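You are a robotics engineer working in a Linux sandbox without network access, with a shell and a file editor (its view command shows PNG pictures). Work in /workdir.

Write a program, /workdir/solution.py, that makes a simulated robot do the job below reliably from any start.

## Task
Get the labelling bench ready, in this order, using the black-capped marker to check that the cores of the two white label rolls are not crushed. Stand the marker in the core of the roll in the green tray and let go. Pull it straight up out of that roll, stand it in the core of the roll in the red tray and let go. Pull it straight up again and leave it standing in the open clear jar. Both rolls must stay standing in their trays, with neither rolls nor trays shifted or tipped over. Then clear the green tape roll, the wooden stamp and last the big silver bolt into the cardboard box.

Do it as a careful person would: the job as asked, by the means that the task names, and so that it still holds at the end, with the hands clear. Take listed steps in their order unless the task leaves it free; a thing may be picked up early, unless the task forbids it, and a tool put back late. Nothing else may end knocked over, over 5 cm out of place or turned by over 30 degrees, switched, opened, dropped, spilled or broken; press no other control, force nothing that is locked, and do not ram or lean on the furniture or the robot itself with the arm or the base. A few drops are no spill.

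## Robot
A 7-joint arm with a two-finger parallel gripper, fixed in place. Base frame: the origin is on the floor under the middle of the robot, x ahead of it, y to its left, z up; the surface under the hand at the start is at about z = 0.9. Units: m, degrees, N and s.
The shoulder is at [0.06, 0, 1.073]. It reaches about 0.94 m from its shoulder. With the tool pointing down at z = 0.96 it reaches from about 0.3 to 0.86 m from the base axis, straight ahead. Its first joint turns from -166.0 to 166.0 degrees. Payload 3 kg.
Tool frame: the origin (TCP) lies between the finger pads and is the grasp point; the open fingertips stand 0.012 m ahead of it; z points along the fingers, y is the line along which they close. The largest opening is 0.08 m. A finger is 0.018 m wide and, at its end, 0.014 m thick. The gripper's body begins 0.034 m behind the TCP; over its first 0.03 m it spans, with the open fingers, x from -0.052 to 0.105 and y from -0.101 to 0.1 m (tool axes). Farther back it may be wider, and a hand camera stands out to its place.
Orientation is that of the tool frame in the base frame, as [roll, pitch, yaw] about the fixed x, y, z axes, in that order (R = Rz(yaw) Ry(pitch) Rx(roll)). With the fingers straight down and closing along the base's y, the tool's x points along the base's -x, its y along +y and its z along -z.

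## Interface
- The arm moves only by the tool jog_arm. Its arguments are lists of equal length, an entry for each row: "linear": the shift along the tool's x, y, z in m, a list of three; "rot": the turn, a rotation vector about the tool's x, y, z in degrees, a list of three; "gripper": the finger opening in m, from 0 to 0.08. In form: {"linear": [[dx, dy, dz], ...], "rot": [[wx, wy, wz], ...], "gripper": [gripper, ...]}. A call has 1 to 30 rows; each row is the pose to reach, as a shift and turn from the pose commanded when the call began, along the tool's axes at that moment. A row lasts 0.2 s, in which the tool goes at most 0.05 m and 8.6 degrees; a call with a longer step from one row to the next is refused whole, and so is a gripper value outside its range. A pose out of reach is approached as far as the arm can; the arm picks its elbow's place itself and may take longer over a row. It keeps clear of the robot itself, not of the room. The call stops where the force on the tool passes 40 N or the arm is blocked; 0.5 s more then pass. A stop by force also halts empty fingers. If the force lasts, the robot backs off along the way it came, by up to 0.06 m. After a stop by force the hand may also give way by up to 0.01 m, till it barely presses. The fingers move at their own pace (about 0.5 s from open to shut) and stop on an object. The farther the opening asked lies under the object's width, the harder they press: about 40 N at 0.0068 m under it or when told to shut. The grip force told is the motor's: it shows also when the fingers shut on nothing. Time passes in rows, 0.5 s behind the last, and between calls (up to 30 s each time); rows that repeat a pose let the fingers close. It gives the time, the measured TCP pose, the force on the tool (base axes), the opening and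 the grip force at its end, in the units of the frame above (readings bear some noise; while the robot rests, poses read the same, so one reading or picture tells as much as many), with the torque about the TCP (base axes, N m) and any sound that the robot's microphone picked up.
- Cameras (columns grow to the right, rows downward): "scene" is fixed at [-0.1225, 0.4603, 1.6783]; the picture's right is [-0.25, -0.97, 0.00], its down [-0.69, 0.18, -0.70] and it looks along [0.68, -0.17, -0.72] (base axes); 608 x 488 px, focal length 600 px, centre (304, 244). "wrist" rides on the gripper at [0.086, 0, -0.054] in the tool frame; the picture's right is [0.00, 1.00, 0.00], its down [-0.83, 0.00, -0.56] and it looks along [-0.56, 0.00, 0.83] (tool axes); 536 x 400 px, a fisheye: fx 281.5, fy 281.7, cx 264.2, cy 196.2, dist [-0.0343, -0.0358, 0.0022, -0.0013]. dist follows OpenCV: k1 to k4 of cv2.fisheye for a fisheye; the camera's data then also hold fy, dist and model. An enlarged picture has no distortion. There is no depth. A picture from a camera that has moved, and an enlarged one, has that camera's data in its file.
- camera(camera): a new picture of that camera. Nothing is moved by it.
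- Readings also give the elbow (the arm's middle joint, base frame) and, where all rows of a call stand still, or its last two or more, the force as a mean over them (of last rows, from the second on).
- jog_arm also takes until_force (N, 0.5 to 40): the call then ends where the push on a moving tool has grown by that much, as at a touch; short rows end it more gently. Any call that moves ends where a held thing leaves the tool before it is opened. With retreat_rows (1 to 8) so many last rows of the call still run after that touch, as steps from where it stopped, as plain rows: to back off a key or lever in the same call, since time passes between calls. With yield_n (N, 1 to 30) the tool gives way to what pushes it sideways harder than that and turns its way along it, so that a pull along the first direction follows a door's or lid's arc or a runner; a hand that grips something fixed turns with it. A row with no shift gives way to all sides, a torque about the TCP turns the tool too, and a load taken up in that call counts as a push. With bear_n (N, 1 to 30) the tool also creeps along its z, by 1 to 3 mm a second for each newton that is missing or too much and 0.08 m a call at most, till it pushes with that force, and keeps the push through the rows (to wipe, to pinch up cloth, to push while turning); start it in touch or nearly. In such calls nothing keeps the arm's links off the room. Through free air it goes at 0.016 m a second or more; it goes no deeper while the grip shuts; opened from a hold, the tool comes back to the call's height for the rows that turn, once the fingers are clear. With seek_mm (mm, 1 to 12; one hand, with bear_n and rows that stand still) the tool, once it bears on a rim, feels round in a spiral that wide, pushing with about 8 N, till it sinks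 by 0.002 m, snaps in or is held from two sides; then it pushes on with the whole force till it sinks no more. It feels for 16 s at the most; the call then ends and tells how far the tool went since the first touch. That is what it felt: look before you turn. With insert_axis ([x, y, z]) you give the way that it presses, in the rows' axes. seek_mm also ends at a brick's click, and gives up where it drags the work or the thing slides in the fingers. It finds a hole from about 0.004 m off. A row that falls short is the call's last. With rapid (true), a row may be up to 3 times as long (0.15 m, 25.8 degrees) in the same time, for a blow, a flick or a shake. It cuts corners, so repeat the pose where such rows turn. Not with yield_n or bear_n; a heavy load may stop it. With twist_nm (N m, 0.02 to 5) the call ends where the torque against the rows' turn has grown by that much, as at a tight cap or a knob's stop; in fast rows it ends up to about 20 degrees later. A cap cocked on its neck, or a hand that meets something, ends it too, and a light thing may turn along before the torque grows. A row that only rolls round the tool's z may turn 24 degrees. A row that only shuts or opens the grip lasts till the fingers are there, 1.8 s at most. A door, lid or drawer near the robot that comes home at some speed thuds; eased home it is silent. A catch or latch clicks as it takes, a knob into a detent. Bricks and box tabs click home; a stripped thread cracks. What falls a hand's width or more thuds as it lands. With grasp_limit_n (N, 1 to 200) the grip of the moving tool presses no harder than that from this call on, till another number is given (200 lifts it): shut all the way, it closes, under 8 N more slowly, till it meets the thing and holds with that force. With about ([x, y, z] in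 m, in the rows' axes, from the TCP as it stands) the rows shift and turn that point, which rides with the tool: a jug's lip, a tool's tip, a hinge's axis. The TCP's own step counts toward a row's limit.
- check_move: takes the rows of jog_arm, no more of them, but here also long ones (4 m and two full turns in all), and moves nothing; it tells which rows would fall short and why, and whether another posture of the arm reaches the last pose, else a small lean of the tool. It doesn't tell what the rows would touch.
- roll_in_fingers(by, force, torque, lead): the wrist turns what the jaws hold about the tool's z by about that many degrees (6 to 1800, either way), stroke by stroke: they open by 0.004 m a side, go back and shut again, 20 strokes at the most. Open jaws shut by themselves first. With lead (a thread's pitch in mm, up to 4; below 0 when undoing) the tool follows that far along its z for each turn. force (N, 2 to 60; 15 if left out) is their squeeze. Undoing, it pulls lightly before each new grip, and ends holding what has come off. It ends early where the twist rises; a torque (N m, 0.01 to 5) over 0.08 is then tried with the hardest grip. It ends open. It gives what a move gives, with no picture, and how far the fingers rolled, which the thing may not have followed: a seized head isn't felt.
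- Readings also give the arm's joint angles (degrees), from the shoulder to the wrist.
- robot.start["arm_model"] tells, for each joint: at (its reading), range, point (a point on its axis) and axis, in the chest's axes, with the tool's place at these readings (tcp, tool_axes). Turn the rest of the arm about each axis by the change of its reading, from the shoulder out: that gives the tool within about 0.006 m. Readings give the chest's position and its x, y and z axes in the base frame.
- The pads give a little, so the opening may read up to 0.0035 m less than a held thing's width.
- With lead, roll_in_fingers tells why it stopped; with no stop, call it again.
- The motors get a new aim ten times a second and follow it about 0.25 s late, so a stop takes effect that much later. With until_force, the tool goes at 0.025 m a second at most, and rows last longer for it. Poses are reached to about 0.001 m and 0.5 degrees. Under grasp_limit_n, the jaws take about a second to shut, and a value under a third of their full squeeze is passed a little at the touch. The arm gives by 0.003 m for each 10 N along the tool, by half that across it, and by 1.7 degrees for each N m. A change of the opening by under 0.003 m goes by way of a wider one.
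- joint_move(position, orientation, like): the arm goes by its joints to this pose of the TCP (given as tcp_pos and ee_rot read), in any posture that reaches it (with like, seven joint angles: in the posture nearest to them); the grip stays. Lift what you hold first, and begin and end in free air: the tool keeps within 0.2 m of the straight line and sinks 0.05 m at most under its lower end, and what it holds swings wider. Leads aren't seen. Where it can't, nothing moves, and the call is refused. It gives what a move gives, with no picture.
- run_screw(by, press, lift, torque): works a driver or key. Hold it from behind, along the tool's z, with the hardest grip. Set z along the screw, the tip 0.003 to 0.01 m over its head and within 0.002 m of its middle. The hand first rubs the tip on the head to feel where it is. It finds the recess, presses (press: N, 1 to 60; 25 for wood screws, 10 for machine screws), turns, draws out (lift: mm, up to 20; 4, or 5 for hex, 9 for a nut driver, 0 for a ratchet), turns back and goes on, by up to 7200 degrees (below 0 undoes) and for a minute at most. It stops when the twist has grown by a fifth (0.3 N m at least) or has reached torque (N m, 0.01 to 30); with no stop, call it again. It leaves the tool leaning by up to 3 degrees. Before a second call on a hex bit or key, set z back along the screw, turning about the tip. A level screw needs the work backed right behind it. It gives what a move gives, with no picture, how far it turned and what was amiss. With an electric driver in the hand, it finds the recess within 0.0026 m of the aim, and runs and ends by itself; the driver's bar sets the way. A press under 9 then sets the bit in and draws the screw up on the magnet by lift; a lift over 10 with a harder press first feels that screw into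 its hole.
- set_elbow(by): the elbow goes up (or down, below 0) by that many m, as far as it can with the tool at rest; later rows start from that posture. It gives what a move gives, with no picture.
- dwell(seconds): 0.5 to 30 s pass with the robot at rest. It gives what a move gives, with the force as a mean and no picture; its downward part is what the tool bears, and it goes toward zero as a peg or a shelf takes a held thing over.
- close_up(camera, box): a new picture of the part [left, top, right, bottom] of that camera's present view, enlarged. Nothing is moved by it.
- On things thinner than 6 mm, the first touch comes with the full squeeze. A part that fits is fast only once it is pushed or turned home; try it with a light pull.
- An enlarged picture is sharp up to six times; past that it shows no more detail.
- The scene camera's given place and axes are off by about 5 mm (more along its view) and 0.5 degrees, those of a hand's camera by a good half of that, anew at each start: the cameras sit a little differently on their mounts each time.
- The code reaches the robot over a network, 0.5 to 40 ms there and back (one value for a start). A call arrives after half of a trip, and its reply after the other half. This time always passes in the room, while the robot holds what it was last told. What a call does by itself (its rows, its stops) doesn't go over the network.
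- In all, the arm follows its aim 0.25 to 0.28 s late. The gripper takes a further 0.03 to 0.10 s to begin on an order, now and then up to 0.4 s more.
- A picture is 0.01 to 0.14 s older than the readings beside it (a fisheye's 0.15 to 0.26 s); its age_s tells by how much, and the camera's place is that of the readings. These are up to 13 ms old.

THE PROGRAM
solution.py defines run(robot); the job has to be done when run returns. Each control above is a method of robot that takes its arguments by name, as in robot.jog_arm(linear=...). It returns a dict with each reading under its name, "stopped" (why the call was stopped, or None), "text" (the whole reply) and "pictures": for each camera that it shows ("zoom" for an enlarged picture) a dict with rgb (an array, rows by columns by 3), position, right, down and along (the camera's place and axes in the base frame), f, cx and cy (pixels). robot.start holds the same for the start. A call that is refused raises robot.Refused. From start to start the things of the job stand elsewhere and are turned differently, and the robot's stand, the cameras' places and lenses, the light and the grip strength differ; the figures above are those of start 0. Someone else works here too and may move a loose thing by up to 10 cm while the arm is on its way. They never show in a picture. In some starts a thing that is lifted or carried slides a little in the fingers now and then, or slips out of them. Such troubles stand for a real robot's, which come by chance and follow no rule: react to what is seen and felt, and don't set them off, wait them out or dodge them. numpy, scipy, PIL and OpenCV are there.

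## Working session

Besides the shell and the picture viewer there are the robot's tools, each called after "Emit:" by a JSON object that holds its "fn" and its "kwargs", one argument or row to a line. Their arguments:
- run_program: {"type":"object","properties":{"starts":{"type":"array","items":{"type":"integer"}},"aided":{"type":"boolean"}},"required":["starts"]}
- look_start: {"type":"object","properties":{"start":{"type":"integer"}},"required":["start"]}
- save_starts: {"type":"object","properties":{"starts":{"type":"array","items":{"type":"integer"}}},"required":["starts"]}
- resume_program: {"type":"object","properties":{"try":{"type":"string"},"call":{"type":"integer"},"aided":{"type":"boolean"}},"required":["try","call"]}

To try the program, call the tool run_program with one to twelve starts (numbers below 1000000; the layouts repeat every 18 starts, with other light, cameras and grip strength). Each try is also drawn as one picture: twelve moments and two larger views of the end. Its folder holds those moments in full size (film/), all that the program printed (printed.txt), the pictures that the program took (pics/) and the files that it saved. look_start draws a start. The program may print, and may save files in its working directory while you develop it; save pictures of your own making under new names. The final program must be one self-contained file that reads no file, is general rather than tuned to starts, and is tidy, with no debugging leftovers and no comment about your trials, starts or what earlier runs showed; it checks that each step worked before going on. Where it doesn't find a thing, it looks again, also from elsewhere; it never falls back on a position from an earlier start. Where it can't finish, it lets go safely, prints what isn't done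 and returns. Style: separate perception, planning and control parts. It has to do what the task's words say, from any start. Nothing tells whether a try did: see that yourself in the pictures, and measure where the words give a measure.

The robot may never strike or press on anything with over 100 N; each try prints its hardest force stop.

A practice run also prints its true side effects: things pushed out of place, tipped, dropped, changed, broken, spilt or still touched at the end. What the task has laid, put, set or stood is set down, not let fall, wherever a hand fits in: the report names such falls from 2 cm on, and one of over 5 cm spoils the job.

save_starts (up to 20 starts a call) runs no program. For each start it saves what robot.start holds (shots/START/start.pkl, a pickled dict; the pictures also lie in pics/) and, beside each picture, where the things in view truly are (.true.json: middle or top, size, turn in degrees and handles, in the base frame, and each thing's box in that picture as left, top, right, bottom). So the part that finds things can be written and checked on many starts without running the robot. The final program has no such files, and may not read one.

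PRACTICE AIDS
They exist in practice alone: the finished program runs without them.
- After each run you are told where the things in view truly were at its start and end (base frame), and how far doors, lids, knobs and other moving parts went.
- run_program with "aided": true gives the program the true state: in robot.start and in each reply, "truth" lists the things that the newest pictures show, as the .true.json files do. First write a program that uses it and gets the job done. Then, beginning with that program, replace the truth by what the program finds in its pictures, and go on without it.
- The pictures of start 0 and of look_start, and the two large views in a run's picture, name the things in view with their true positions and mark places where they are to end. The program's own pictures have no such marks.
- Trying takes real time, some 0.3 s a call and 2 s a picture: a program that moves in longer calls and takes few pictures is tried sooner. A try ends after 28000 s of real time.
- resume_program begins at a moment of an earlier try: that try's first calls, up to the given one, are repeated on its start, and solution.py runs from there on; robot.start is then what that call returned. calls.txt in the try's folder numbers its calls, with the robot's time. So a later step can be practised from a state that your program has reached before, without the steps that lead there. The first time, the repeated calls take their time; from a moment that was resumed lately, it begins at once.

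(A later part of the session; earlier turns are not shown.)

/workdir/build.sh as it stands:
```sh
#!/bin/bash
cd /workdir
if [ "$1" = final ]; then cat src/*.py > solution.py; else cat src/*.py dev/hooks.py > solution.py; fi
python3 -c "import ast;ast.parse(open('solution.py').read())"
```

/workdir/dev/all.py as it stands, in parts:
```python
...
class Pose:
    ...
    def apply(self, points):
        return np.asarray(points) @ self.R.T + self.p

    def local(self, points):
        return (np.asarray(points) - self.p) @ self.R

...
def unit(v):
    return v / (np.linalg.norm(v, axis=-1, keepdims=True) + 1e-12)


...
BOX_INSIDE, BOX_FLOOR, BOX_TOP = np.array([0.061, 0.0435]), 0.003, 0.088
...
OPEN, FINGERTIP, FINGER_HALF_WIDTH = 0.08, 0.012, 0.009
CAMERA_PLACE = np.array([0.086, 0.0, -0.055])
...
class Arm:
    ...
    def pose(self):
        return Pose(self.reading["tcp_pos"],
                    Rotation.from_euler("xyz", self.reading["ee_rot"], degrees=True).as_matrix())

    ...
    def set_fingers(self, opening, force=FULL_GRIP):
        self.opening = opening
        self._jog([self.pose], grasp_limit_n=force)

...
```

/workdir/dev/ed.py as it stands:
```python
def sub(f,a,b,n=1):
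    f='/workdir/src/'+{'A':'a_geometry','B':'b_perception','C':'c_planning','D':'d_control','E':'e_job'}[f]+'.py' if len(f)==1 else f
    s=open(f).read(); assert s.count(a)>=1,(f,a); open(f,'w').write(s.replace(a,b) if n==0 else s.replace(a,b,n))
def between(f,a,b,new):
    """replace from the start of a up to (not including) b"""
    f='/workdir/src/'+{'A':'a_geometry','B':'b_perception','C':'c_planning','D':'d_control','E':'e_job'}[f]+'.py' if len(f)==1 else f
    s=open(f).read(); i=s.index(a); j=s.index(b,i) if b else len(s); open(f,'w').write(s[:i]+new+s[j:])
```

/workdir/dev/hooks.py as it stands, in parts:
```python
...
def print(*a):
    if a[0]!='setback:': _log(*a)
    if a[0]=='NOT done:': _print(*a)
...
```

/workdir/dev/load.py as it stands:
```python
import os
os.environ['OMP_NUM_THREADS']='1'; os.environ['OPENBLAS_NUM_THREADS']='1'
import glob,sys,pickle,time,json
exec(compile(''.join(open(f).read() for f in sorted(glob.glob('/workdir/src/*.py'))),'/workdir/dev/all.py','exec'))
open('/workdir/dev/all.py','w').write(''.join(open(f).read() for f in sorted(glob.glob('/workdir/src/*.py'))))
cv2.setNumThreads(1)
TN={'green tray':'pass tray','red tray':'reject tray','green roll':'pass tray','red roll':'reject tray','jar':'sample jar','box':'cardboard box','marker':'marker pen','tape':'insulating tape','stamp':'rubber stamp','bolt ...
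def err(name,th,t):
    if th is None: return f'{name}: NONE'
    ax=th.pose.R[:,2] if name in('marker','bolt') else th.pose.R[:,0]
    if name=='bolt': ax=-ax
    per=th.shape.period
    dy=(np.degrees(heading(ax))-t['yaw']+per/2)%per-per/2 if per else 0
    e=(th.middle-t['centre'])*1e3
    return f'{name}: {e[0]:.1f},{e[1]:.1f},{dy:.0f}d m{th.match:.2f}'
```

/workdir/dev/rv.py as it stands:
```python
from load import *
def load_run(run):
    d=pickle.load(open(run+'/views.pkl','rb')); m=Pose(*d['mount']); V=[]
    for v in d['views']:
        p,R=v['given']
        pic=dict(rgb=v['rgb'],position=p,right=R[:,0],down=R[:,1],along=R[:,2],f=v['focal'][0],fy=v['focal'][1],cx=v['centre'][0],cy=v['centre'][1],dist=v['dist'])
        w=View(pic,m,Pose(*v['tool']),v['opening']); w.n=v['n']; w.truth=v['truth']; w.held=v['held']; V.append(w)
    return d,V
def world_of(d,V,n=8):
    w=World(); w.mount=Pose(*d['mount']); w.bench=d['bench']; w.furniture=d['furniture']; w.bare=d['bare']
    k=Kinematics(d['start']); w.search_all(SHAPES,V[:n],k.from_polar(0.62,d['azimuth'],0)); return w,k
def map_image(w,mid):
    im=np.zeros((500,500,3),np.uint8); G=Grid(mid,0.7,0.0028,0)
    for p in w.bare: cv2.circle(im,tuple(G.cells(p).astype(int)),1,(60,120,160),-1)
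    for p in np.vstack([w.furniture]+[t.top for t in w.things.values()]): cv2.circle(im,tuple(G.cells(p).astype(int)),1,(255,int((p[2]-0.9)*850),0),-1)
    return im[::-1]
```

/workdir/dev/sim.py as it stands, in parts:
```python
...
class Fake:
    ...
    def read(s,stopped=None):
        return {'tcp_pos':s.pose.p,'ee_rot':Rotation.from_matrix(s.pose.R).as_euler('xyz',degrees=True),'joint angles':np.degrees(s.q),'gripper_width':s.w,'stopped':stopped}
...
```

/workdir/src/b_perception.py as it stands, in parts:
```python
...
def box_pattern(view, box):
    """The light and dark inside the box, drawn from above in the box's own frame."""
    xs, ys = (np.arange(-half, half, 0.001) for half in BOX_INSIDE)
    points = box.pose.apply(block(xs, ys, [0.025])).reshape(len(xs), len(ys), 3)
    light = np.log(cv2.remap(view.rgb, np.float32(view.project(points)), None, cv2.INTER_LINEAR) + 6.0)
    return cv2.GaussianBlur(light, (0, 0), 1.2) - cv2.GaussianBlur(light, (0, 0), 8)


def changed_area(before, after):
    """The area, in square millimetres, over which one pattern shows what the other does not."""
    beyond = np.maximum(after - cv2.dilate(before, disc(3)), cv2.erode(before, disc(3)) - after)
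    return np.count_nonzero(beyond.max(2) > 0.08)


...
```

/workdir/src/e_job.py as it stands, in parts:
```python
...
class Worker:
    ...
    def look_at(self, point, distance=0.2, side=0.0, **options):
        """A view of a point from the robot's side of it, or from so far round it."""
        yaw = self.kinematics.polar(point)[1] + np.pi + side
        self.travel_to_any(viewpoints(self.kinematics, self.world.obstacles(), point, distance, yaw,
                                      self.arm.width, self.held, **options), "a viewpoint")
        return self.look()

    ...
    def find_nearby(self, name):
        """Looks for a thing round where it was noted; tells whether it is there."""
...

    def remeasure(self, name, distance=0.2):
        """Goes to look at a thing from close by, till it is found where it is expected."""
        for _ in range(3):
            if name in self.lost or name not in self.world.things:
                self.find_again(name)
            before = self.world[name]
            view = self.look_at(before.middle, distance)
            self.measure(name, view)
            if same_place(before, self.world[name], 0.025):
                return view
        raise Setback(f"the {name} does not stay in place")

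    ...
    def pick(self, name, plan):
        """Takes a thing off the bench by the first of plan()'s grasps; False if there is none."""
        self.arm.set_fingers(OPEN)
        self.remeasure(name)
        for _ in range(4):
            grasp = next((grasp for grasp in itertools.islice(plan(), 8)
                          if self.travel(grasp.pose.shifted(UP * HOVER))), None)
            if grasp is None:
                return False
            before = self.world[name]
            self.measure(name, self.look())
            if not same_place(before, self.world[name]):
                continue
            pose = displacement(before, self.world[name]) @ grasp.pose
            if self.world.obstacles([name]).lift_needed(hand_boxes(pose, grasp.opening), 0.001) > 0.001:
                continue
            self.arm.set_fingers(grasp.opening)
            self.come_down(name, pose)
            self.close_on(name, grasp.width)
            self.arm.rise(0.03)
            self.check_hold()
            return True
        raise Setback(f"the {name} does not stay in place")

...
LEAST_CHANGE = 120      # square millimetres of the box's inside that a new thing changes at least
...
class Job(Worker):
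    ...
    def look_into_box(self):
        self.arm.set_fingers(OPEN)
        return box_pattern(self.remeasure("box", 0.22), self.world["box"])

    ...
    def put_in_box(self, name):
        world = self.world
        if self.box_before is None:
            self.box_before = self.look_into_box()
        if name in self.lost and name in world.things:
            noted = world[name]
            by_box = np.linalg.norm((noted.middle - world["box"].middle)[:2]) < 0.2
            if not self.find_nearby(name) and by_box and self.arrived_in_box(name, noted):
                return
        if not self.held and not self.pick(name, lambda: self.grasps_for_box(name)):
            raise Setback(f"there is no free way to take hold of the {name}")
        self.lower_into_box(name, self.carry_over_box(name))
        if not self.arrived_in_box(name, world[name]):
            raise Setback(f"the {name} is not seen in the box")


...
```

```bash
cd /workdir; cat src/c_planning.py
```

```text
# ==================================================================================================
# Planning: the arm's reach and the room that it needs
# ==================================================================================================

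class Kinematics:
    """The arm's joints, as robot.start describes them."""

    def __init__(self, start):
        model = start["arm_model"]
        chest = Pose(start["chest position"], np.transpose(start["chest axes"]))
        self.home = np.radians(model["at"])
        self.low, self.high = np.radians(np.add(model["range"], [10, -10])).T
        self.low[3] = np.radians(42)        # straighter than this, the elbow has no reach in hand
        self.points = chest.apply(model["point"])
        self.axes = unit(np.array(model["axis"])) @ chest.R.T
        self.tool = chest @ Pose(model["tcp"], np.transpose(model["tool_axes"]))
        self.shoulder = self.points[0]
        self.wrist = self.tool.local(self.points[5])
        self.reach = np.linalg.norm(self.forward(self.low)[1][5] - self.shoulder)

    def forward(self, joints):
        """The tool's pose, and a point and the direction of each joint's axis."""
        moved, points, axes = Pose(), [], []
        for point, axis, angle in zip(self.points, self.axes, joints - self.home):
            points.append(moved.apply(point))
            axes.append(moved.R @ axis)
            rotation = turn(axis * angle)
            moved = moved @ Pose(point - rotation @ point, rotation)
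        return moved @ self.tool, np.array(points), np.array(axes)

    def solve(self, target, joints, steps=30, slack=0.0):
        """Joint angles for a pose, found from a posture near it; None if it is out of reach."""
        low, high = self.low - slack, self.high + slack
        for _ in range(steps):
            tool, points, axes = self.forward(joints)
            miss = np.append(target.p - tool.p, 0.3 * cv2.Rodrigues(target.R @ tool.R.T)[0])
            if np.linalg.norm(miss) < 0.001:
                return joints
            jacobian = np.hstack([np.cross(axes, tool.p - points), 0.3 * axes]).T
            step = jacobian.T @ np.linalg.solve(jacobian @ jacobian.T + 4e-4 * np.eye(6), miss)
            joints = np.clip(joints + step / max(1, np.abs(step).max() / 0.4), low, high)
        return None

    def polar(self, point):
        offset = point[:2] - self.shoulder[:2]
        return np.linalg.norm(offset), heading(offset)

    def from_polar(self, radius, azimuth, z):
        return np.append(self.shoulder[:2] + radius * np.array([np.cos(azimuth), np.sin(azimuth)]), z)

    def may_reach(self, places, R):
        """Whether the arm is long enough to hold the tool so at these places."""
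        offsets = (places - self.shoulder) @ R
        across = np.linalg.norm(offsets[..., :2], axis=-1) - np.linalg.norm(self.wrist[:2])
        return np.hypot(across, offsets[..., 2] + self.wrist[2]) < self.reach

    def posture(self, target):
        """An easy, elbow-up posture for a pose; None if it is out of reach."""
        if not self.may_reach(target.p, target.R):
            return None
        azimuth = self.polar(target.apply(UP * self.wrist[2]))[1]
        roll = wrap(azimuth + np.pi - tool_angles(target.R)[0] + np.pi / 4) - np.pi / 4
        return self.solve(target, np.array([azimuth, 0.3, 0, 1.6, 0, 1.2, roll]))

    def link_boxes(self, joints):
        """The wrist and the forearm as boxes."""
        tool, points, axes = self.forward(joints)
        frames = [Pose(points[5], np.column_stack([np.cross(axes[5], along), axes[5], along]))
                  for along in (tool.R[:, 2], axes[4])]
        toward_hand = sorted([0, frames[0].local(tool.p)[0]])
        return (boxes_at(frames[0], [(toward_hand, (-0.055, 0.055), (-0.055, 0.055))])
                + boxes_at(frames[1], [((-0.055, 0.055), (-0.06, 0.13), (-0.38, 0.055))]))


def tool_angles(R):
    """A tool orientation as its yaw, and the swing that then tips it from straight down."""
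    tilt = swing(-UP, R[:, 2])
    return heading(turn(-tilt) @ R[:, 0]), tilt


def boxes_at(pose, spans):
    """Boxes, given by their spans in a frame, as (middle, axes, half sizes)."""
    return [(pose.apply(np.mean(span, axis=1)), pose.R, np.ptp(span, axis=1) / 2) for span in spans]


def hand_boxes(pose, opening, load=None):
    boxes = boxes_at(pose, HAND_BODY + finger_spans(opening))
    if load:
        corners = load.shape.corners
        boxes += boxes_at(pose @ load.pose, [np.column_stack([corners.min(0), corners.max(0)])])
    return boxes


class Obstacles:
    """The bench and the top points of all that stands on it; below them nothing is free."""

    def __init__(self, bench, points):
        self.bench, self.points = bench, points
        self.tree = cKDTree(points[:, :2])

    def lift_needed(self, boxes, margin, over_bench=0.0):
        """How far some boxes must rise to keep a margin; below 0 if they may sink that far."""
        middles, axes, halves = (np.array(column) for column in zip(*boxes))
        extents = np.einsum("bij,bj->bi", np.abs(axes), halves + margin)
        depths = np.einsum("bj,bj->b", np.abs(axes[:, 2]), halves)
        lift = np.max(self.bench + over_bench - middles[:, 2] + depths)
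        nearby = self.tree.query_ball_point(middles[:, :2], extents[:, :2].max(1), p=np.inf)
        for middle, R, half, near in zip(middles, axes, halves + margin, nearby):
            if near:
                local = (self.points[near] - middle) @ R
                up = np.where(np.abs(R[2]) < 1e-6, 1e-6, R[2])
                through, span = local / up, half / np.abs(up)
                enter, leave = (through - span).max(1), (through + span).min(1)
                lift = max(lift, leave[enter < leave].max(initial=-1))
        return lift

    def crowding(self, boxes, margins=(0.003, 0.006, 0.011, 0.018)):
        """0 if boxes can come down to their place with room to spare, more if tight, else inf."""
        for missing, margin in zip(range(len(margins), 0, -1), margins):
            if self.lift_needed(boxes, margin) > 0:
                return np.inf if margin == margins[0] else missing ** 2 / 3
        return 0.0


def reachable(kinematics, obstacles, pose, rise):
    """Whether the arm can take a pose, and the same pose higher up, with its links free."""
    joints = kinematics.posture(pose)
    return (joints is not None and kinematics.solve(pose.shifted(UP * rise), joints) is not None
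            and obstacles.lift_needed(kinematics.link_boxes(joints), 0.01, 0.03) <= 0)


def sweep_path(kinematics, start, goal, long_way, inward, upright):
    """Poses that go round the robot from start to goal.

    On the way the hand draws in by so much, and loses that share of its tilt.
    """
    (radius, azimuth), (end_radius, end_azimuth) = kinematics.polar(start.p), kinematics.polar(goal.p)
    (yaw, tilt), (end_yaw, end_tilt) = tool_angles(start.R), tool_angles(goal.R)
    sweep, spin = wrap(end_azimuth - azimuth), wrap(end_yaw - yaw)
    spin -= long_way * np.copysign(2 * np.pi, spin)
    travel = abs(sweep) * max(radius, end_radius) + abs(end_radius - radius) + 2 * inward
    turning = abs(spin) + (1 + upright) * np.linalg.norm(end_tilt - tilt)
    path = []
    for t in np.linspace(0, 1, 3 + int((1.4 if inward else 1) * max(travel / 0.025, turning / 0.09))):
        bulge, share = np.sin(np.pi * t), t * t * (3 - 2 * t) if inward else t
        r = radius + share * (end_radius - radius)
        place = kinematics.from_polar(max(r - inward * bulge, min(r, 0.4)), azimuth + share * sweep,
                                      start.p[2] + share * (goal.p[2] - start.p[2]))
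        tipped = turn((tilt + share * (end_tilt - tilt)) * (1 - upright * bulge ** 2))
        path.append(Pose(place, tipped @ tool_down(yaw + share * spin)))
    return path


def plan_route(kinematics, obstacles, start, joints, goal, opening, load):
    """Poses that lead from above start, over all obstacles, to above goal; None if there are none."""
    def lift(pose, end_margin):
        from_ends = min(np.linalg.norm(pose.p - end.p) for end in (start, goal))
        margin = min(0.02, end_margin + 0.3 * from_ends)
        return max(0, obstacles.lift_needed(hand_boxes(pose, opening, load), margin, 0.025))

    for end_margin, (inward, upright), long_way in itertools.product(
            (0.02, 0.002), ((0, 0), (0.08, 0.7), (0.18, 1)), (False, True)):
        at_ends = max(lift(start, end_margin), lift(goal, end_margin))
        if at_ends > 0.16 or (end_margin < 0.02 and not inward):
            continue
        path = sweep_path(kinematics, start, goal, long_way, inward, upright)
        lifts = np.array([lift(pose, end_margin) for pose in path])
        if lifts.max() < 0.12 + at_ends + inward:
            path = [pose.shifted(UP * height) for pose, height in zip(path, arch_over(lifts))]
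            if can_follow(kinematics, obstacles, joints, path + [goal]):
                return path
    return None


def arch_over(heights):
    """The lowest arch without dips that passes over all the heights."""
    arch = heights.copy()
    for a, b in itertools.combinations(range(len(heights)), 2):
        arch[a:b + 1] = np.maximum(arch[a:b + 1], np.linspace(heights[a], heights[b], b - a + 1))
    return arch


def can_follow(kinematics, obstacles, joints, path):
    for pose in path:
        joints = kinematics.solve(pose, joints, 12, slack=0.12)
        if joints is None or obstacles.lift_needed(kinematics.link_boxes(joints), 0.005, 0.02) > 0:
            return False
    return True


def viewpoints(kinematics, obstacles, point, distance, yaw, opening, load, leans=(0, 12, -12, 24)):
    """Free poses from which the hand's camera sees a point, those nearest to a yaw first."""
    sight = unit(np.array([-0.42, 0.3 if load else 0.0, 0.9]))      # past a load, to one side
    choices = itertools.product(wrap(full_circle(12)), enumerate(leans), (0, 0.06, 0.12))
    for spin, (_, lean), extra in sorted(choices, key=lambda c: abs(c[0]) + c[1][0] + 15 * c[2]):
        R = tool_down(yaw + spin, np.radians(lean))
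        pose = Pose(point - R @ (CAMERA_PLACE + (distance + extra) * sight), R)
        if (obstacles.lift_needed(hand_boxes(pose, opening, load), 0.02, 0.03) <= 0
                and reachable(kinematics, obstacles, pose, 0.02)):
            yield pose


# ==================================================================================================
# Planning: how to take hold of things and where to put them
# ==================================================================================================

HOVER = 0.09            # over a grasp, for a last look
BOX_HOVER = 0.108       # of a thing over its place on the box's floor
MOST_FALL = 0.058       # the hand does not fit between the box's flaps, so low things drop in
# Leans of the tool in degrees, and what they cost.
LEANS = {0: 0, 10: 0.6, -10: 0.6, 19: 1.4, -19: 1.6, 27: 2.4, -25: 2.8, 33: 4}


@dataclass
class Choice:
    """A pose of the tool for taking or leaving something; the lower its cost, the better."""
    pose: Pose
    opening: float
    cost: float
    width: float = 0.0          # of the thing between the fingers
    fall: float = 0.0           # from where the thing is let go to where it lands


def feasible(kinematics, obstacles, choices, rise):
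    """The choices that are free from above and within reach, best first."""
    queue = [(choice.cost, n, False) for n, choice in enumerate(choices)
             if kinematics.may_reach(choice.pose.p + UP * rise, choice.pose.R)]
    heapq.heapify(queue)
    while queue:
        _, n, checked = heapq.heappop(queue)
        choice = choices[n]
        if not checked:
            choice.cost += obstacles.crowding(hand_boxes(choice.pose, choice.opening))
            heapq.heappush(queue, (choice.cost, n, True))
        elif choice.cost < np.inf and reachable(kinematics, obstacles, choice.pose, rise):
            yield choice


def fingertip_drop(R, opening):
    """How far the lowest corner of the fingers lies below the TCP."""
    return np.abs(R[2]) @ [FINGER_HALF_WIDTH, opening / 2 + 0.016, FINGERTIP]


def grasps_at(point, direction, floor, width, opening, leans, rolls=((0, 0),), cost=0.0):
    """Grasps at a point that close across a direction, with the camera toward that direction.

    leans and rolls (about the direction) map degrees to costs; the fingers stay above floor.
    """
    across = unit(np.cross(direction, UP))
    level = np.column_stack([direction, across, np.cross(direction, across)])
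    choices = []
    for (lean, lean_cost), (roll, roll_cost) in itertools.product(leans.items(), dict(rolls).items()):
        rolled = level @ turn(X * np.radians(roll))
        R, away = rolled @ turn(Y * np.radians(lean)), -rolled[:, 2]
        shift = max(0, floor + fingertip_drop(R, opening) - point[2]) / away[2]
        on_pads = np.abs(away @ R) @ [FINGER_HALF_WIDTH, 0, FINGERTIP] - shift
        if on_pads > 0.0025:
            choices.append(Choice(Pose(point + shift * away, R), opening,
                                  cost + lean_cost + roll_cost, width))
    return choices


def level_directions(count):
    return circle(1, 0, count)


def marker_grasps_to_stand(marker, bench):
    """Leaning grasps on a lying marker's cap, so that a quarter turn stands it on its tail."""
    return [choice for along, cost in ((0.112, 0), (0.122, 0.6), (0.098, 1.2))
            for choice in grasps_at(marker.pose.apply(UP * along), -marker.pose.R[:, 2], bench + 0.002,
                                    0.018, 0.038, {38: 0, 32: 0.7, 26: 2}, {0: 0, -5: 1, 5: 1}, cost)]


def marker_grasps_to_shift(marker, bench):
    """Any grasps on a lying marker, for laying it down elsewhere."""
    return [choice for along, side, opening in itertools.product(
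                (0.072, 0.055, 0.04, 0.025, 0.105, 0.12), (-1, 1), (0.038, 0.028))
            for choice in grasps_at(marker.pose.apply(UP * along), side * marker.pose.R[:, 2],
                                    bench + 0.002, 0.018, opening, {0: 0, 15: 2, -15: 2, 30: 3},
                                    {0: 0, -8: 2, 8: 2}, 20 * abs(along - 0.072) + (opening < 0.03))]


def marker_grasps_from_above(marker, holder):
    """Grasps on a standing marker's cap that set it upright in its holder as they close."""
    cap = marker.pose.apply(UP * (MARKER_LENGTH - 0.022))
    choices = []
    for yaw, (lean, cost) in itertools.product(full_circle(24), {-15: 0, 0: 1, -28: 1.5}.items()):
        R = tool_down(yaw, np.radians(lean))
        along, across, _ = (cap - holder.pose.p) @ tool_down(yaw)
        shift = across - np.clip(across, -0.002, 0.002)
        choices.append(Choice(Pose(cap - shift * R[:, 1], R), OPEN, cost + 100 * abs(along), 0.018))
    return choices


def bolt_grasps(bolt, bench):
    """Grasps across the bolt's shank, askew ones that turn it as they close, and ones on its ends."""
    axis, floor = bolt.pose.R[:, 2], bench + 0.001
    holds = [(along * axis, skew, 0.011, opening, 200 * abs(along) + abs(skew) / 8 + (opening < 0.03))
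             for along, opening in itertools.product((0, -0.01, 0.01), (0.032, 0.024))
             for skew in ((0, -13, 13, -26, 26) if opening > 0.03 and not along else (0,))]
    holds.append((0, 90, BOLT_LENGTH, 0.076, 6))
    return [choice for (offset, skew, width, opening, cost), side in itertools.product(holds, (-1, 1))
            for choice in grasps_at(bolt.middle + offset, side * turn(UP * np.radians(skew)) @ axis,
                                    floor, width, opening, LEANS, cost=cost)]


def tape_grasps(tape, bench):
    """Grasps on the tape's wall with one finger in its hole, or on its faces if it is on edge."""
    axis = tape.pose.R[:, 2]
    if abs(axis[2]) < 0.5:
        return [choice for side in (-1, 1) for choice in grasps_at(
            tape.middle + UP * 0.018, side * np.cross(axis, UP), bench, 0.019, 0.045, LEANS)]
    return [choice for direction, side in itertools.product(level_directions(24), (-1, 1))
            for choice in grasps_at(tape.middle + side * 0.023 * np.cross(direction, UP), direction,
                                    bench + 0.004, 0.015, 0.032, LEANS)]


def stamp_grasps(stamp, bench):
    """Grasps on the stamp's knob, and on its neck and base if it has fallen over."""
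    lengthwise, crosswise, axis = stamp.pose.R.T
    upright = axis[2] > 0.9
    # The place on the stamp, the line along which the fingers close, the width there and the cost.
    heights = {KNOB_HEIGHT - 0.004: 0, KNOB_HEIGHT + 0.004: 3} if upright else {KNOB_HEIGHT: 1}
    holds = [((0, 0, height), closing, 2 * KNOB_RADIUS, cost + 3 * abs(closing @ axis))
             for closing in level_directions(24)[:12] for height, cost in heights.items()]
    if not upright:
        holds += [((x, 0, 0.009), closing, width, 0.5) for x in (-0.02, 0, 0.02)
                  for closing, width in ((lengthwise, 0.062), (crosswise, 0.028), (axis, 0.018))
                  if abs(closing[2]) < 0.35 and (x == 0 or width < 0.06)]
        holds.append(((0, 0, 0.034), np.cross(axis, UP), 0.017, 1))
    choices = []
    for (place, closing, width, cost), side in itertools.product(holds, (-1, 1)):
        rolls = {0: 0, -12: 3, 12: 3} if place[2] > 0.05 else {0: 0}
        choices += grasps_at(stamp.pose.apply(place), side * unit(np.cross(closing, UP)), bench + 0.003,
                             width, min(OPEN, width + 0.024), {**LEANS, 23: 2}, rolls, cost)
    if upright:
        return choices
    itself = Obstacles(-np.inf, stamp.top)
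    return [choice for choice in choices
            if itself.lift_needed(hand_boxes(choice.pose, choice.width + 0.01), 0) <= 0]


def marker_stands(held, foot, now):
    """Tool poses that stand the held marker upright on a foot point, nearest to now first."""
    upright = turn(swing(now.R @ held.pose.R[:, 2], UP)) @ now.R
    return [Choice(Pose(foot - R @ held.pose.p, R), 0.05, abs(spin) / 2)
            for spin in wrap(full_circle(24)) for R in [turn(UP * spin) @ upright]]


def layings(held, taken_as, near, bare, bench):
    """Tool poses, turned as it was taken but for the yaw, that set a thing on wide bare bench."""
    tree = cKDTree(bare[:, :2])
    spots = bare[np.unique(np.round(bare[:, :2] / 0.03), axis=0, return_index=True)[1]]
    body = held.pose.apply(held.shape.corners) @ taken_as.T
    middle = np.append((body.min(0) + body.max(0))[:2] / 2, body[:, 2].min())
    room = top_points((body[:, None] - middle + circle(0.025, 0, 8)).reshape(-1, 3), 0.02)
    for spot, spin in itertools.product(spots[np.argsort(np.linalg.norm(spots - near, axis=1))],
                                        full_circle(12)):
        rotation, spot = turn(UP * spin), np.append(spot[:2], bench)
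        if tree.query((spot + room @ rotation.T)[:, :2])[0].max() < 0.008:
            yield Pose(spot - rotation @ middle, rotation @ taken_as)


def fall_cost(fall):
    return 300 * fall + 1200 * max(0, fall - 0.045)


def box_placements(kinematics, obstacles, box, contents, held, lean, opening, tilt_cost, keep_room):
    """Choices that leave the held thing in the box as low as the hand can go, best first.

    Each radian by which the tool's lean differs from the given one costs tilt_cost; with
    keep_room the thing goes to one end of the box.
    """
    body = held.pose.apply(held.shape.corners)
    middle = body.mean(0)
    outline = top_points(held.pose.apply(held.shape.surface) @ tool_down(0, lean).T, 0.008)
    outline = outline @ tool_down(0, lean) - middle
    spots = block(np.linspace(-0.045, 0.045, 19), np.linspace(-0.03, 0.03, 11), [0])
    filled = box.pose.local(np.vstack([thing.top for thing in contents] + [np.full(3, 9.0)]))
    queue = []
    for new_lean in [lean] + [a for a in np.radians(list(LEANS)) if 0.05 < abs(a - lean) < 0.6]:
        upright = tool_down(0, new_lean)[2]
        under_palm = np.min(block(*HAND_BODY[0]) @ upright) - np.min(body @ upright)
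        settling = np.min((body - middle) @ tool_down(0, lean)[2]) - np.min((body - middle) @ upright)
        least_fall = max(0, BOX_TOP + 0.003 - BOX_FLOOR - under_palm)
        in_the_way = cKDTree(filled[filled[:, 2] > least_fall, :2])
        for yaw in full_circle(24):
            R = tool_down(yaw, new_lean)
            spread = (body - middle) @ R.T @ box.pose.R
            places = box.pose.apply(spots + UP * (BOX_FLOOR - spread[:, 2].min())) - R @ middle
            to_walls = np.minimum(BOX_INSIDE - spots[:, :2] - spread[:, :2].max(0),
                                  BOX_INSIDE + spots[:, :2] + spread[:, :2].min(0)).min(1)
            fits = (to_walls > 0.004) & kinematics.may_reach(places + UP * BOX_HOVER, R)
            covered = spots[fits, None] + outline @ R.T @ box.pose.R
            to_others = in_the_way.query(covered[..., :2], distance_upper_bound=0.012)[0].min(1)
            costs = (0.012 / np.minimum(to_walls[fits], 0.012) - 1
                     + np.interp(to_others, [0.002, 0.004, 0.007, 0.012], [25, 7, 2, 0])
                     + keep_room * 150 * np.maximum(0, 0.025 - np.abs(spots[fits, 0]))
                     + tilt_cost * abs(new_lean - lean) + 300 * max(0, settling))
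            for k in np.argsort(costs)[:48:3]:
                queue.append((costs[k] + fall_cost(least_fall), len(queue), False,
                              Choice(Pose(places[fits][k], R), opening, costs[k])))
    heapq.heapify(queue)
    while queue:
        cost, n, checked, choice = heapq.heappop(queue)
        if not checked:
            fall = max(0, obstacles.lift_needed(hand_boxes(choice.pose, opening), 0.003))
            if fall < MOST_FALL:
                choice = replace(choice, pose=choice.pose.shifted(UP * fall), fall=fall)
                heapq.heappush(queue, (choice.cost + fall_cost(fall), n, True, choice))
        elif reachable(kinematics, obstacles, choice.pose, BOX_HOVER - choice.fall):
            yield replace(choice, cost=cost)
```

```bash
cd /workdir; tail -12 runs/011_start20/log.txt | cut -c1-220; cd dev; python3 - <<'EOF'
from rv import *
from PIL import Image
d,V=load_run('../runs/011_start20')
vs=[v for v in V if v.n in (275,308)]
print([v.n for v in V][-12:])
im=np.hstack([cv2.resize(v.rgb[80:330,130:400],None,fx=2,fy=2,interpolation=cv2.INTER_CUBIC) for v in vs])
Image.fromarray(im).save('/tmp/a.png')
EOF
```

```text
[282 521s] measure bolt:3.7,-1.9,-1.6 m0.74
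[289 530s] STOP jog_arm stopped in row 9: the force on the tool changed by as much as was asked; th [0.7072, 0.1691, 0.9136] [-0.1, -0.1, 0.4]
[292 534s] holding bolt p[0.7072 0.1691 0.9141] yaw137 lean-10 q[ 21  29  -6 104  -8  43  65] w0.0087
[296 541s] measure box:-0.1,0.5,1.4 m0.86
[296 541s] place bolt 0.0434 13.4
[302 550s] let go bolt p[0.8636 0.1506 0.9629] yaw-150 lean-10 q[  5  55   9  52  -4  63 -18] w0.0088 [0.7, -0.1, -0.4] low z 0.9481
[303 550s] TRUTH moved insulating tape [0.884, 0.161, 0.913] [0.886, 0.162, 0.913] 45.0 0
[303 550s] TRUTH moved bolt [0.87, 0.154, 0.956] [0.852, 0.148, 0.926] 69.0 31
[308 556s] measure box:-1.4,0.1,1.4 m0.88
[308 556s] changed 174
[308 556s] done: put the bolt in the box
real 591s cpu 113s
[232, 242, 248, 251, 256, 264, 275, 279, 282, 287, 296, 308]
```

View /tmp/a.png

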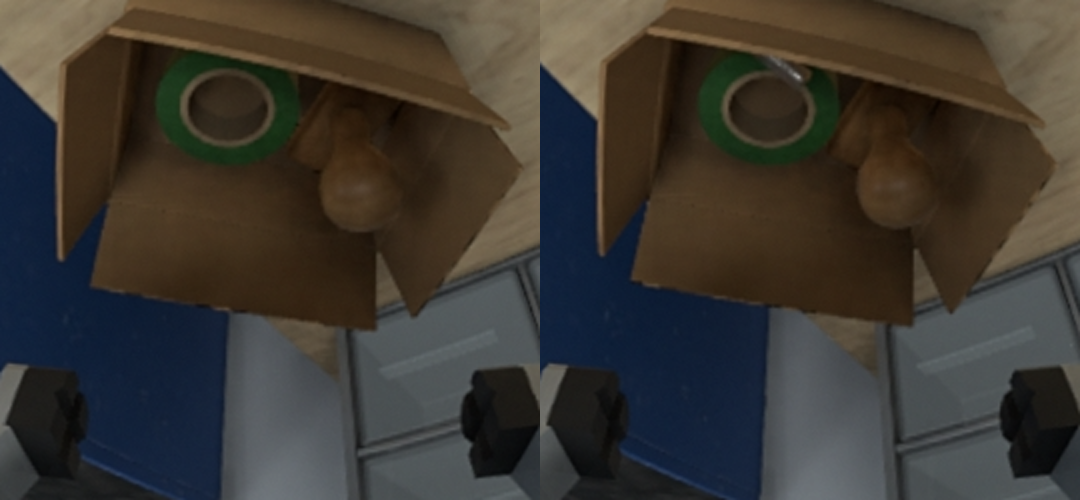

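```bash
cd /workdir; cat dev/sim.py; cat dev/simall.sh; cat dev/sum.sh
```

```text
"""Planning-only simulation: perception is replaced by the truth."""
from rv import *
import load, traceback
from scipy.spatial import Delaunay
np.set_printoptions(suppress=True,precision=3)
G=load.__dict__
def truth_of(start):
    T={}
    for f in glob.glob(f'/workdir/shots/{start}/pics/*.true.json'):
        j=json.load(open(f)); j=j if isinstance(j,list) else j['things']
        for t in j: T[t['name']]=t
    for r in sorted(glob.glob(f'/workdir/runs/*_start{start}/views.pkl'))[-1:]:
        for k,t in pickle.load(open(r,'rb'))['views'][4]['truth'].items(): T.setdefault(k,t)
    return T
def thing_of(n,t):
    sh=SHAPES[n]; yaw=np.radians(t['yaw']); return Thing(sh,Pose([*t['centre'][:2],0.9],turn(UP*yaw))@sh.rest)
def frame(T): return Pose([*T['pass tray']['centre'][:2],0],turn(UP*np.radians(T['pass tray']['yaw'])))
def furniture(start,T):
    runs=sorted(glob.glob(f'/workdir/runs/*_start{start}/views.pkl'))
    src=start if runs else 0
    d=pickle.load(open(sorted(glob.glob(f'/workdir/runs/*_start{src}/views.pkl'))[-1],'rb'))
    M=frame(T)@frame(truth_of(src)).inverse()
    old=[thing_of(n,truth_of(src)[TN[n]]).top for n in SHAPES]; g=Grid(d['bare'].mean(0),0.8,0.008,0.9).points.reshape(-1,3)
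    hull=Delaunay(d['bare'][:,:2]); g=g[(cKDTree(np.vstack(old)[:,:2]).query(g[:,:2])[0]<0.018)&(hull.find_simplex(g[:,:2])>=0)]
    f=d['furniture']
    if int(sorted(glob.glob(f'/workdir/runs/*_start{src}/views.pkl'))[-1].split('/')[3][:3])<=10:
        tall=f[f[:,2]>1.15]; f=top_points(np.vstack([f]+[tall+o for o in circle(0.023,0,12)]),0.008)
    return M.apply(f),M.apply(np.vstack([d['bare'],g]))
class Fake:
    class Refused(Exception): pass
    def __init__(s,start):
        s.start=pickle.load(open(f'/workdir/shots/{start}/start.pkl','rb')); s.k=Kinematics(s.start)
        s.k.low,s.k.high=np.radians(s.start['arm_model']['range']).T
        s.q=np.radians(s.start['joint angles']); s.pose=Pose(s.start['tcp_pos'],Rotation.from_euler('xyz',s.start['ee_rot'],degrees=True).as_matrix()); s.w=0.08; s.n=0; s.grip=0; s.rows=0
    def read(s,stopped=None):
        return {'tcp_pos':s.pose.p,'ee_rot':Rotation.from_matrix(s.pose.R).as_euler('xyz',degrees=True),'joint angles':np.degrees(s.q),'gripper_width':s.w,'stopped':stopped}
    def jog_arm(s,linear,rot,gripper,**o):
        s.n+=1; base=s.pose
        for l,r in zip(linear,rot):
            p=base@Pose(l,turn(np.radians(r))); q=s.k.solve(p,s.q); s.rows+=1
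            if q is None: return s.read('out of reach')
            s.q,s.pose=q,p
        s.w=max(gripper[-1],s.grip) if gripper[-1]==0 else gripper[-1]
        return s.read()
    def joint_move(s,position,orientation,like):
        s.pose=Pose(position,Rotation.from_euler('xyz',orientation,degrees=True).as_matrix()); s.q=np.radians(like); s.jm=getattr(s,'jm',0)+1; return s.read()
class V0:
    def __init__(s): s.tool=Pose()
    def unhidden(s,*a): return None
def simulate(start,seed=0,verbose=False,change=None):
    T=truth_of(start); R=Fake(start); log=[]
    things={n:thing_of(n,T[TN[n]]) for n in SHAPES}
    fur,bare=furniture(start,T)
    rng=np.random.default_rng(seed)
    if seed:
        tree=cKDTree(bare[:,:2])
        for n in ('marker','tape','stamp','bolt','jar','box'):
            if rng.random()<(0.5 if n in('jar','box') else 0): continue
            for _ in range(50):
                a=rng.uniform(0,7); mv=Pose(rng.uniform(.03,.1)*np.array([np.cos(a),np.sin(a),0])); m=things[n].middle*[1,1,0]; Rr=turn(UP*rng.uniform(-.4,.4))
                th=Thing(things[n].shape,mv@Pose(m-Rr@m,Rr)@things[n].pose)
                oth=cKDTree(np.vstack([t.top for k,t in things.items() if k!=n]+[fur])[:,:2])
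                if oth.query(th.top[:,:2])[0].min()>0.02 and tree.query(th.top[:,:2])[0].max()<0.012 and 0.36<R.k.polar(th.middle)[0]<0.85 and np.linalg.norm((th.middle-things['box'].middle)[:2])>(0.06 if n!='box' else -1): things[n]=th; break
    if change: change(things,fur,bare)
    class J(Job):
        def work_azimuth(s,scene): return np.mean([s.kinematics.polar(things[n].middle)[1] for n in('red tray','box')])
        def recalibrate(s,v): pass
        def map_furniture(s,v): s.world.furniture,s.world.bare=fur,bare
        def look(s): return V0()
        def close_on(s,n,w):
            R.grip=w; super().close_on(n,w); log.append(f'{n} l{np.degrees(np.arcsin(s.arm.pose.R[2,0])):.0f}')
        def let_go(s,o):
            n=s.held_name; super().let_go(o); things[n]=s.world[n]
        def carry_over_box(s,n):
            c=super().carry_over_box(n); log.append(f'-> l{np.degrees(np.arcsin(c.pose.R[2,0])):.0f} f{c.fall*1e3:.0f} c{c.cost-fall_cost(c.fall):.1f}'); return c
    def search(s,name,views,near,reach,fallen=False,**k):
        if name not in s.things: s.things[name]=things[name]
        return s.things[name]
    World.search=search; World.is_missing=lambda *a:False; Arm.look=lambda s,m:V0(); G['View']=lambda *a:None
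    G['find_held_marker']=lambda v,h:h; G['box_pattern']=lambda *a:0; G['changed_area']=lambda *a:1e4
    G['find_standing_marker']=lambda v,foot,*a:Thing(SHAPES['marker'],Pose(foot))
    G['print']=lambda *a:log.append('!!'+str(a[1])) if a[0]!='done:' else None
    G['TRIES']=2
    t=time.time(); job=J(R); steps=job.steps()
    while steps and job.attempt(steps[0][1]): steps.pop(0)
    print(start,seed,'OK  ' if not steps else 'FAIL',f'{time.time()-t:.0f}s r{R.k.polar(things["box"].middle)[0]:.2f}',' '.join(log),flush=True)
    return job
if __name__=='__main__':
    for a in sys.argv[1:]:
        st,_,seed=a.partition(':')
        try: simulate(int(st),int(seed or 0))
        except Exception: print(a,traceback.format_exc()[-600:])
#!/bin/bash
cd /workdir/dev; A=(); B=(); i=0; for a in "$@"; do if ((i++%2)); then B+=($a); else A+=($a); fi; done
python3 sim.py "${A[@]}" > /tmp/a.txt 2>&1 & python3 sim.py "${B[@]}" > /tmp/b.txt 2>&1; wait
cat /tmp/a.txt /tmp/b.txt | sort -n | sed 's/marker /m/g; s/there is //g; s/ml-15 ml-15//'
#!/bin/bash
# notable lines of run logs
for r in "$@"; do echo "== $r"; grep -v 'held moved [0-3]\.\|done: \(find\|stand\|put\)\|as much as was asked\|measure \|see in .* True\|\] survey\|holding\|let go\|\] place\|TRUTH moved marker pen \[.*, 0.97[0-9]\] \[.*, 0.97[0-9]\]\|TRUTH.*, 0.9[3-6][0-9]\] \[' $r/log.txt | cut -c1-${W:-150}; grep 'NOT done' $r/log.txt; done
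```

```bash
cd /workdir; cat > /tmp/e.py <<'EOF'
import sys; sys.path.insert(0,'/workdir/dev')
from ed import *
sub('E','''    def remeasure(self, name, distance=0.2):''','''    def remeasure(self, name, distance=0.2, **options):''')
sub('E','''            view = self.look_at(before.middle, distance)''','''            view = self.look_at(before.middle, distance, **options)''')
sub('E','''        self.arm.set_fingers(OPEN)
        return box_pattern(self.remeasure("box", 0.22), self.world["box"])

    def arrived_in_box(self, name, noted):
        """Whether the box shows something new; if so, notes the thing as being in it."""
        pattern = self.look_into_box()
        if changed_area(self.box_before, pattern) < LEAST_CHANGE:
            return False
''','''        """The box's inside from straight above, where the flaps hide none of it."""
        self.arm.set_fingers(OPEN)
        view = self.remeasure("box", 0.22, side=np.radians(130), leans=(24, 12, 0))
        return box_pattern(view, self.world["box"])

    def arrived_in_box(self, name, noted, may_be_hidden=False):
        """Whether the box shows something new; if so, notes the thing as being in it."""
        pattern = self.look_into_box()
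        if changed_area(self.box_before, pattern) < LEAST_CHANGE and not may_be_hidden:
            return False
''')
sub('E','''            by_box = np.linalg.norm((noted.middle - world["box"].middle)[:2]) < 0.2
            if not self.find_nearby(name) and by_box and self.arrived_in_box(name, noted):
                return
''','''            from_box = np.abs(world["box"].pose.local(noted.middle)[:2])
            if (not self.find_nearby(name) and np.linalg.norm(from_box) < 0.2
                    and self.arrived_in_box(name, noted, np.all(from_box < BOX_INSIDE - 0.005))):
                return
''')
s=open('/workdir/dev/sim.py').read()
s=s.replace("        def carry_over_box(s,n):","""        def look_into_box(s):
            super().look_into_box(); c=s.arm.pose.apply(CAMERA_PLACE)-s.world['box'].middle; log.append(f'[v{np.degrees(np.arccos(unit(c)[2])):.0f}]')
        def carry_over_box(s,n):""")
open('/workdir/dev/sim.py','w').write(s)
EOF
python3 /tmp/e.py; time dev/simall.sh 0 1 2 3 4 5 6 7 8 9 10 11 12 13 14 15 16 17
```

```text
0 0 OK   16s r0.59 ml26  [v1] tape l0 -> l0 f38 c1.3 [v1] [v1] stamp l0 -> l0 f0 c0.2 [v1] [v1] bolt l0 -> l0 f43 c0.0 [v1]
1 0 OK   17s r0.54 ml32  [v1] tape l0 -> l0 f38 c0.9 [v1] [v1] stamp l0 -> l0 f0 c0.6 [v1] [v1] bolt l0 -> l0 f43 c0.0 [v1]
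2 0 OK   33s r0.84 ml0 ml38  [v1] tape l-10 -> l-19 f41 c2.7 [v1] [v1] stamp l-19 -> l-25 f26 c3.1 [v1] [v1] bolt l-10 -> l-19 f46 c1.8 [v1]
3 0 OK   31s r0.82 ml32  [v1] tape l-10 -> l-10 f41 c1.3 [v1] [v1] stamp l-24 -> l-24 f32 c4.9 [v1] [v1] bolt l0 -> l-10 f43 c1.8 [v1]
4 0 OK   16s r0.54 ml26  [v1] tape l0 -> l0 f38 c1.2 [v1] [v1] stamp l-19 -> l-19 f5 c2.7 [v1] [v1] bolt l0 -> l0 f43 c0.0 [v1]
5 0 OK   19s r0.58 ml38  [v1] tape l0 -> l0 f38 c1.3 [v1] [v1] stamp l-10 -> l-10 f0 c0.0 [v1] [v1] bolt l0 -> l0 f43 c0.0 [v1]
6 0 OK   19s r0.81 ml38  [v1] tape l10 -> l10 f41 c1.0 [v1] [v1] stamp l-10 -> l-10 f0 c0.2 [v1] [v1] bolt l19 -> l10 f41 c1.5 [v1]
7 0 OK   16s r0.80 ml38  [v1] tape l-25 -> l-10 f32 c3.9 [v1] [v1] stamp l19 -> l19 f6 c0.4 [v1] [v1] bolt l0 -> l0 f43 c0.0 [v1]
8 0 OK   15s r0.63 ml0 ml38  [v1] tape l-10 -> l0 f32 c2.9 [v1] [v1] stamp l0 -> l0 f0 c0.6 [v1] [v1] bolt l-10 -> l0 f37 c1.8 [v1]
9 0 OK   21s r0.81 ml38  [v1] tape l-10 -> l-10 f41 c1.0 [v1] [v1] stamp l-19 -> l-19 f5 c2.1 [v1] [v1] bolt l0 -> l-10 f42 c2.4 [v1]
10 0 OK   20s r0.68 ml-0 ml32  [v1] tape l-0 -> l-0 f38 c0.9 [v1] [v1] stamp l-10 -> l-10 f8 c3.0 [v1] [v1] bolt l33 -> l0 f44 c3.0 [v1]
11 0 OK   13s r0.76 ml38  [v1] tape l0 -> l0 f38 c0.9 [v1] [v1] stamp l-19 -> l-10 f7 c2.9 [v1] [v1] bolt l-0 -> l0 f43 c0.0 [v1]
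12 0 OK   18s r0.67 ml38  [v1] tape l0 -> l0 f38 c0.9 [v1] [v1] stamp l-10 -> l-10 f0 c0.6 [v1] [v1] bolt l0 -> l0 f43 c0.0 [v1]
13 0 OK   18s r0.75 ml38  [v1] tape l0 -> l0 f38 c0.9 [v1] [v1] stamp l22 -> l27 f17 c3.6 [v1] [v1] bolt l0 -> l0 f43 c0.0 [v1]
14 0 OK   25s r0.82 ml38  [v1] tape l-10 -> l-10 f41 c0.9 [v1] [v1] stamp l19 -> l19 f24 c0.6 [v1] [v1] bolt l-10 -> l-10 f46 c0.1 [v1]
15 0 OK   27s r0.55 ml38  [v1] tape l0 -> l0 f38 c0.9 [v1] [v1] stamp l0 -> l0 f0 c0.5 [v1] [v1] bolt l-10 -> l0 f37 c1.8 [v1]
16 0 OK   21s r0.54 ml0 ml38  [v1] tape l0 -> l0 f38 c1.2 [v1] [v1] stamp l0 -> l0 f0 c0.0 [v1] [v1] bolt l10 -> l0 f37 c1.8 [v1]
17 0 OK   12s r0.73 ml-0 ml38  [v1] tape l0 -> l0 f38 c1.2 [v1] [v1] stamp l0 -> l0 f0 c0.1 [v1] [v1] bolt l0 -> l0 f43 c0.0 [v1]
real	3m10.637s
user	6m4.156s
sys	0m5.276s
```

```bash
cd /workdir; ./build.sh
```

```text
(no output)
```

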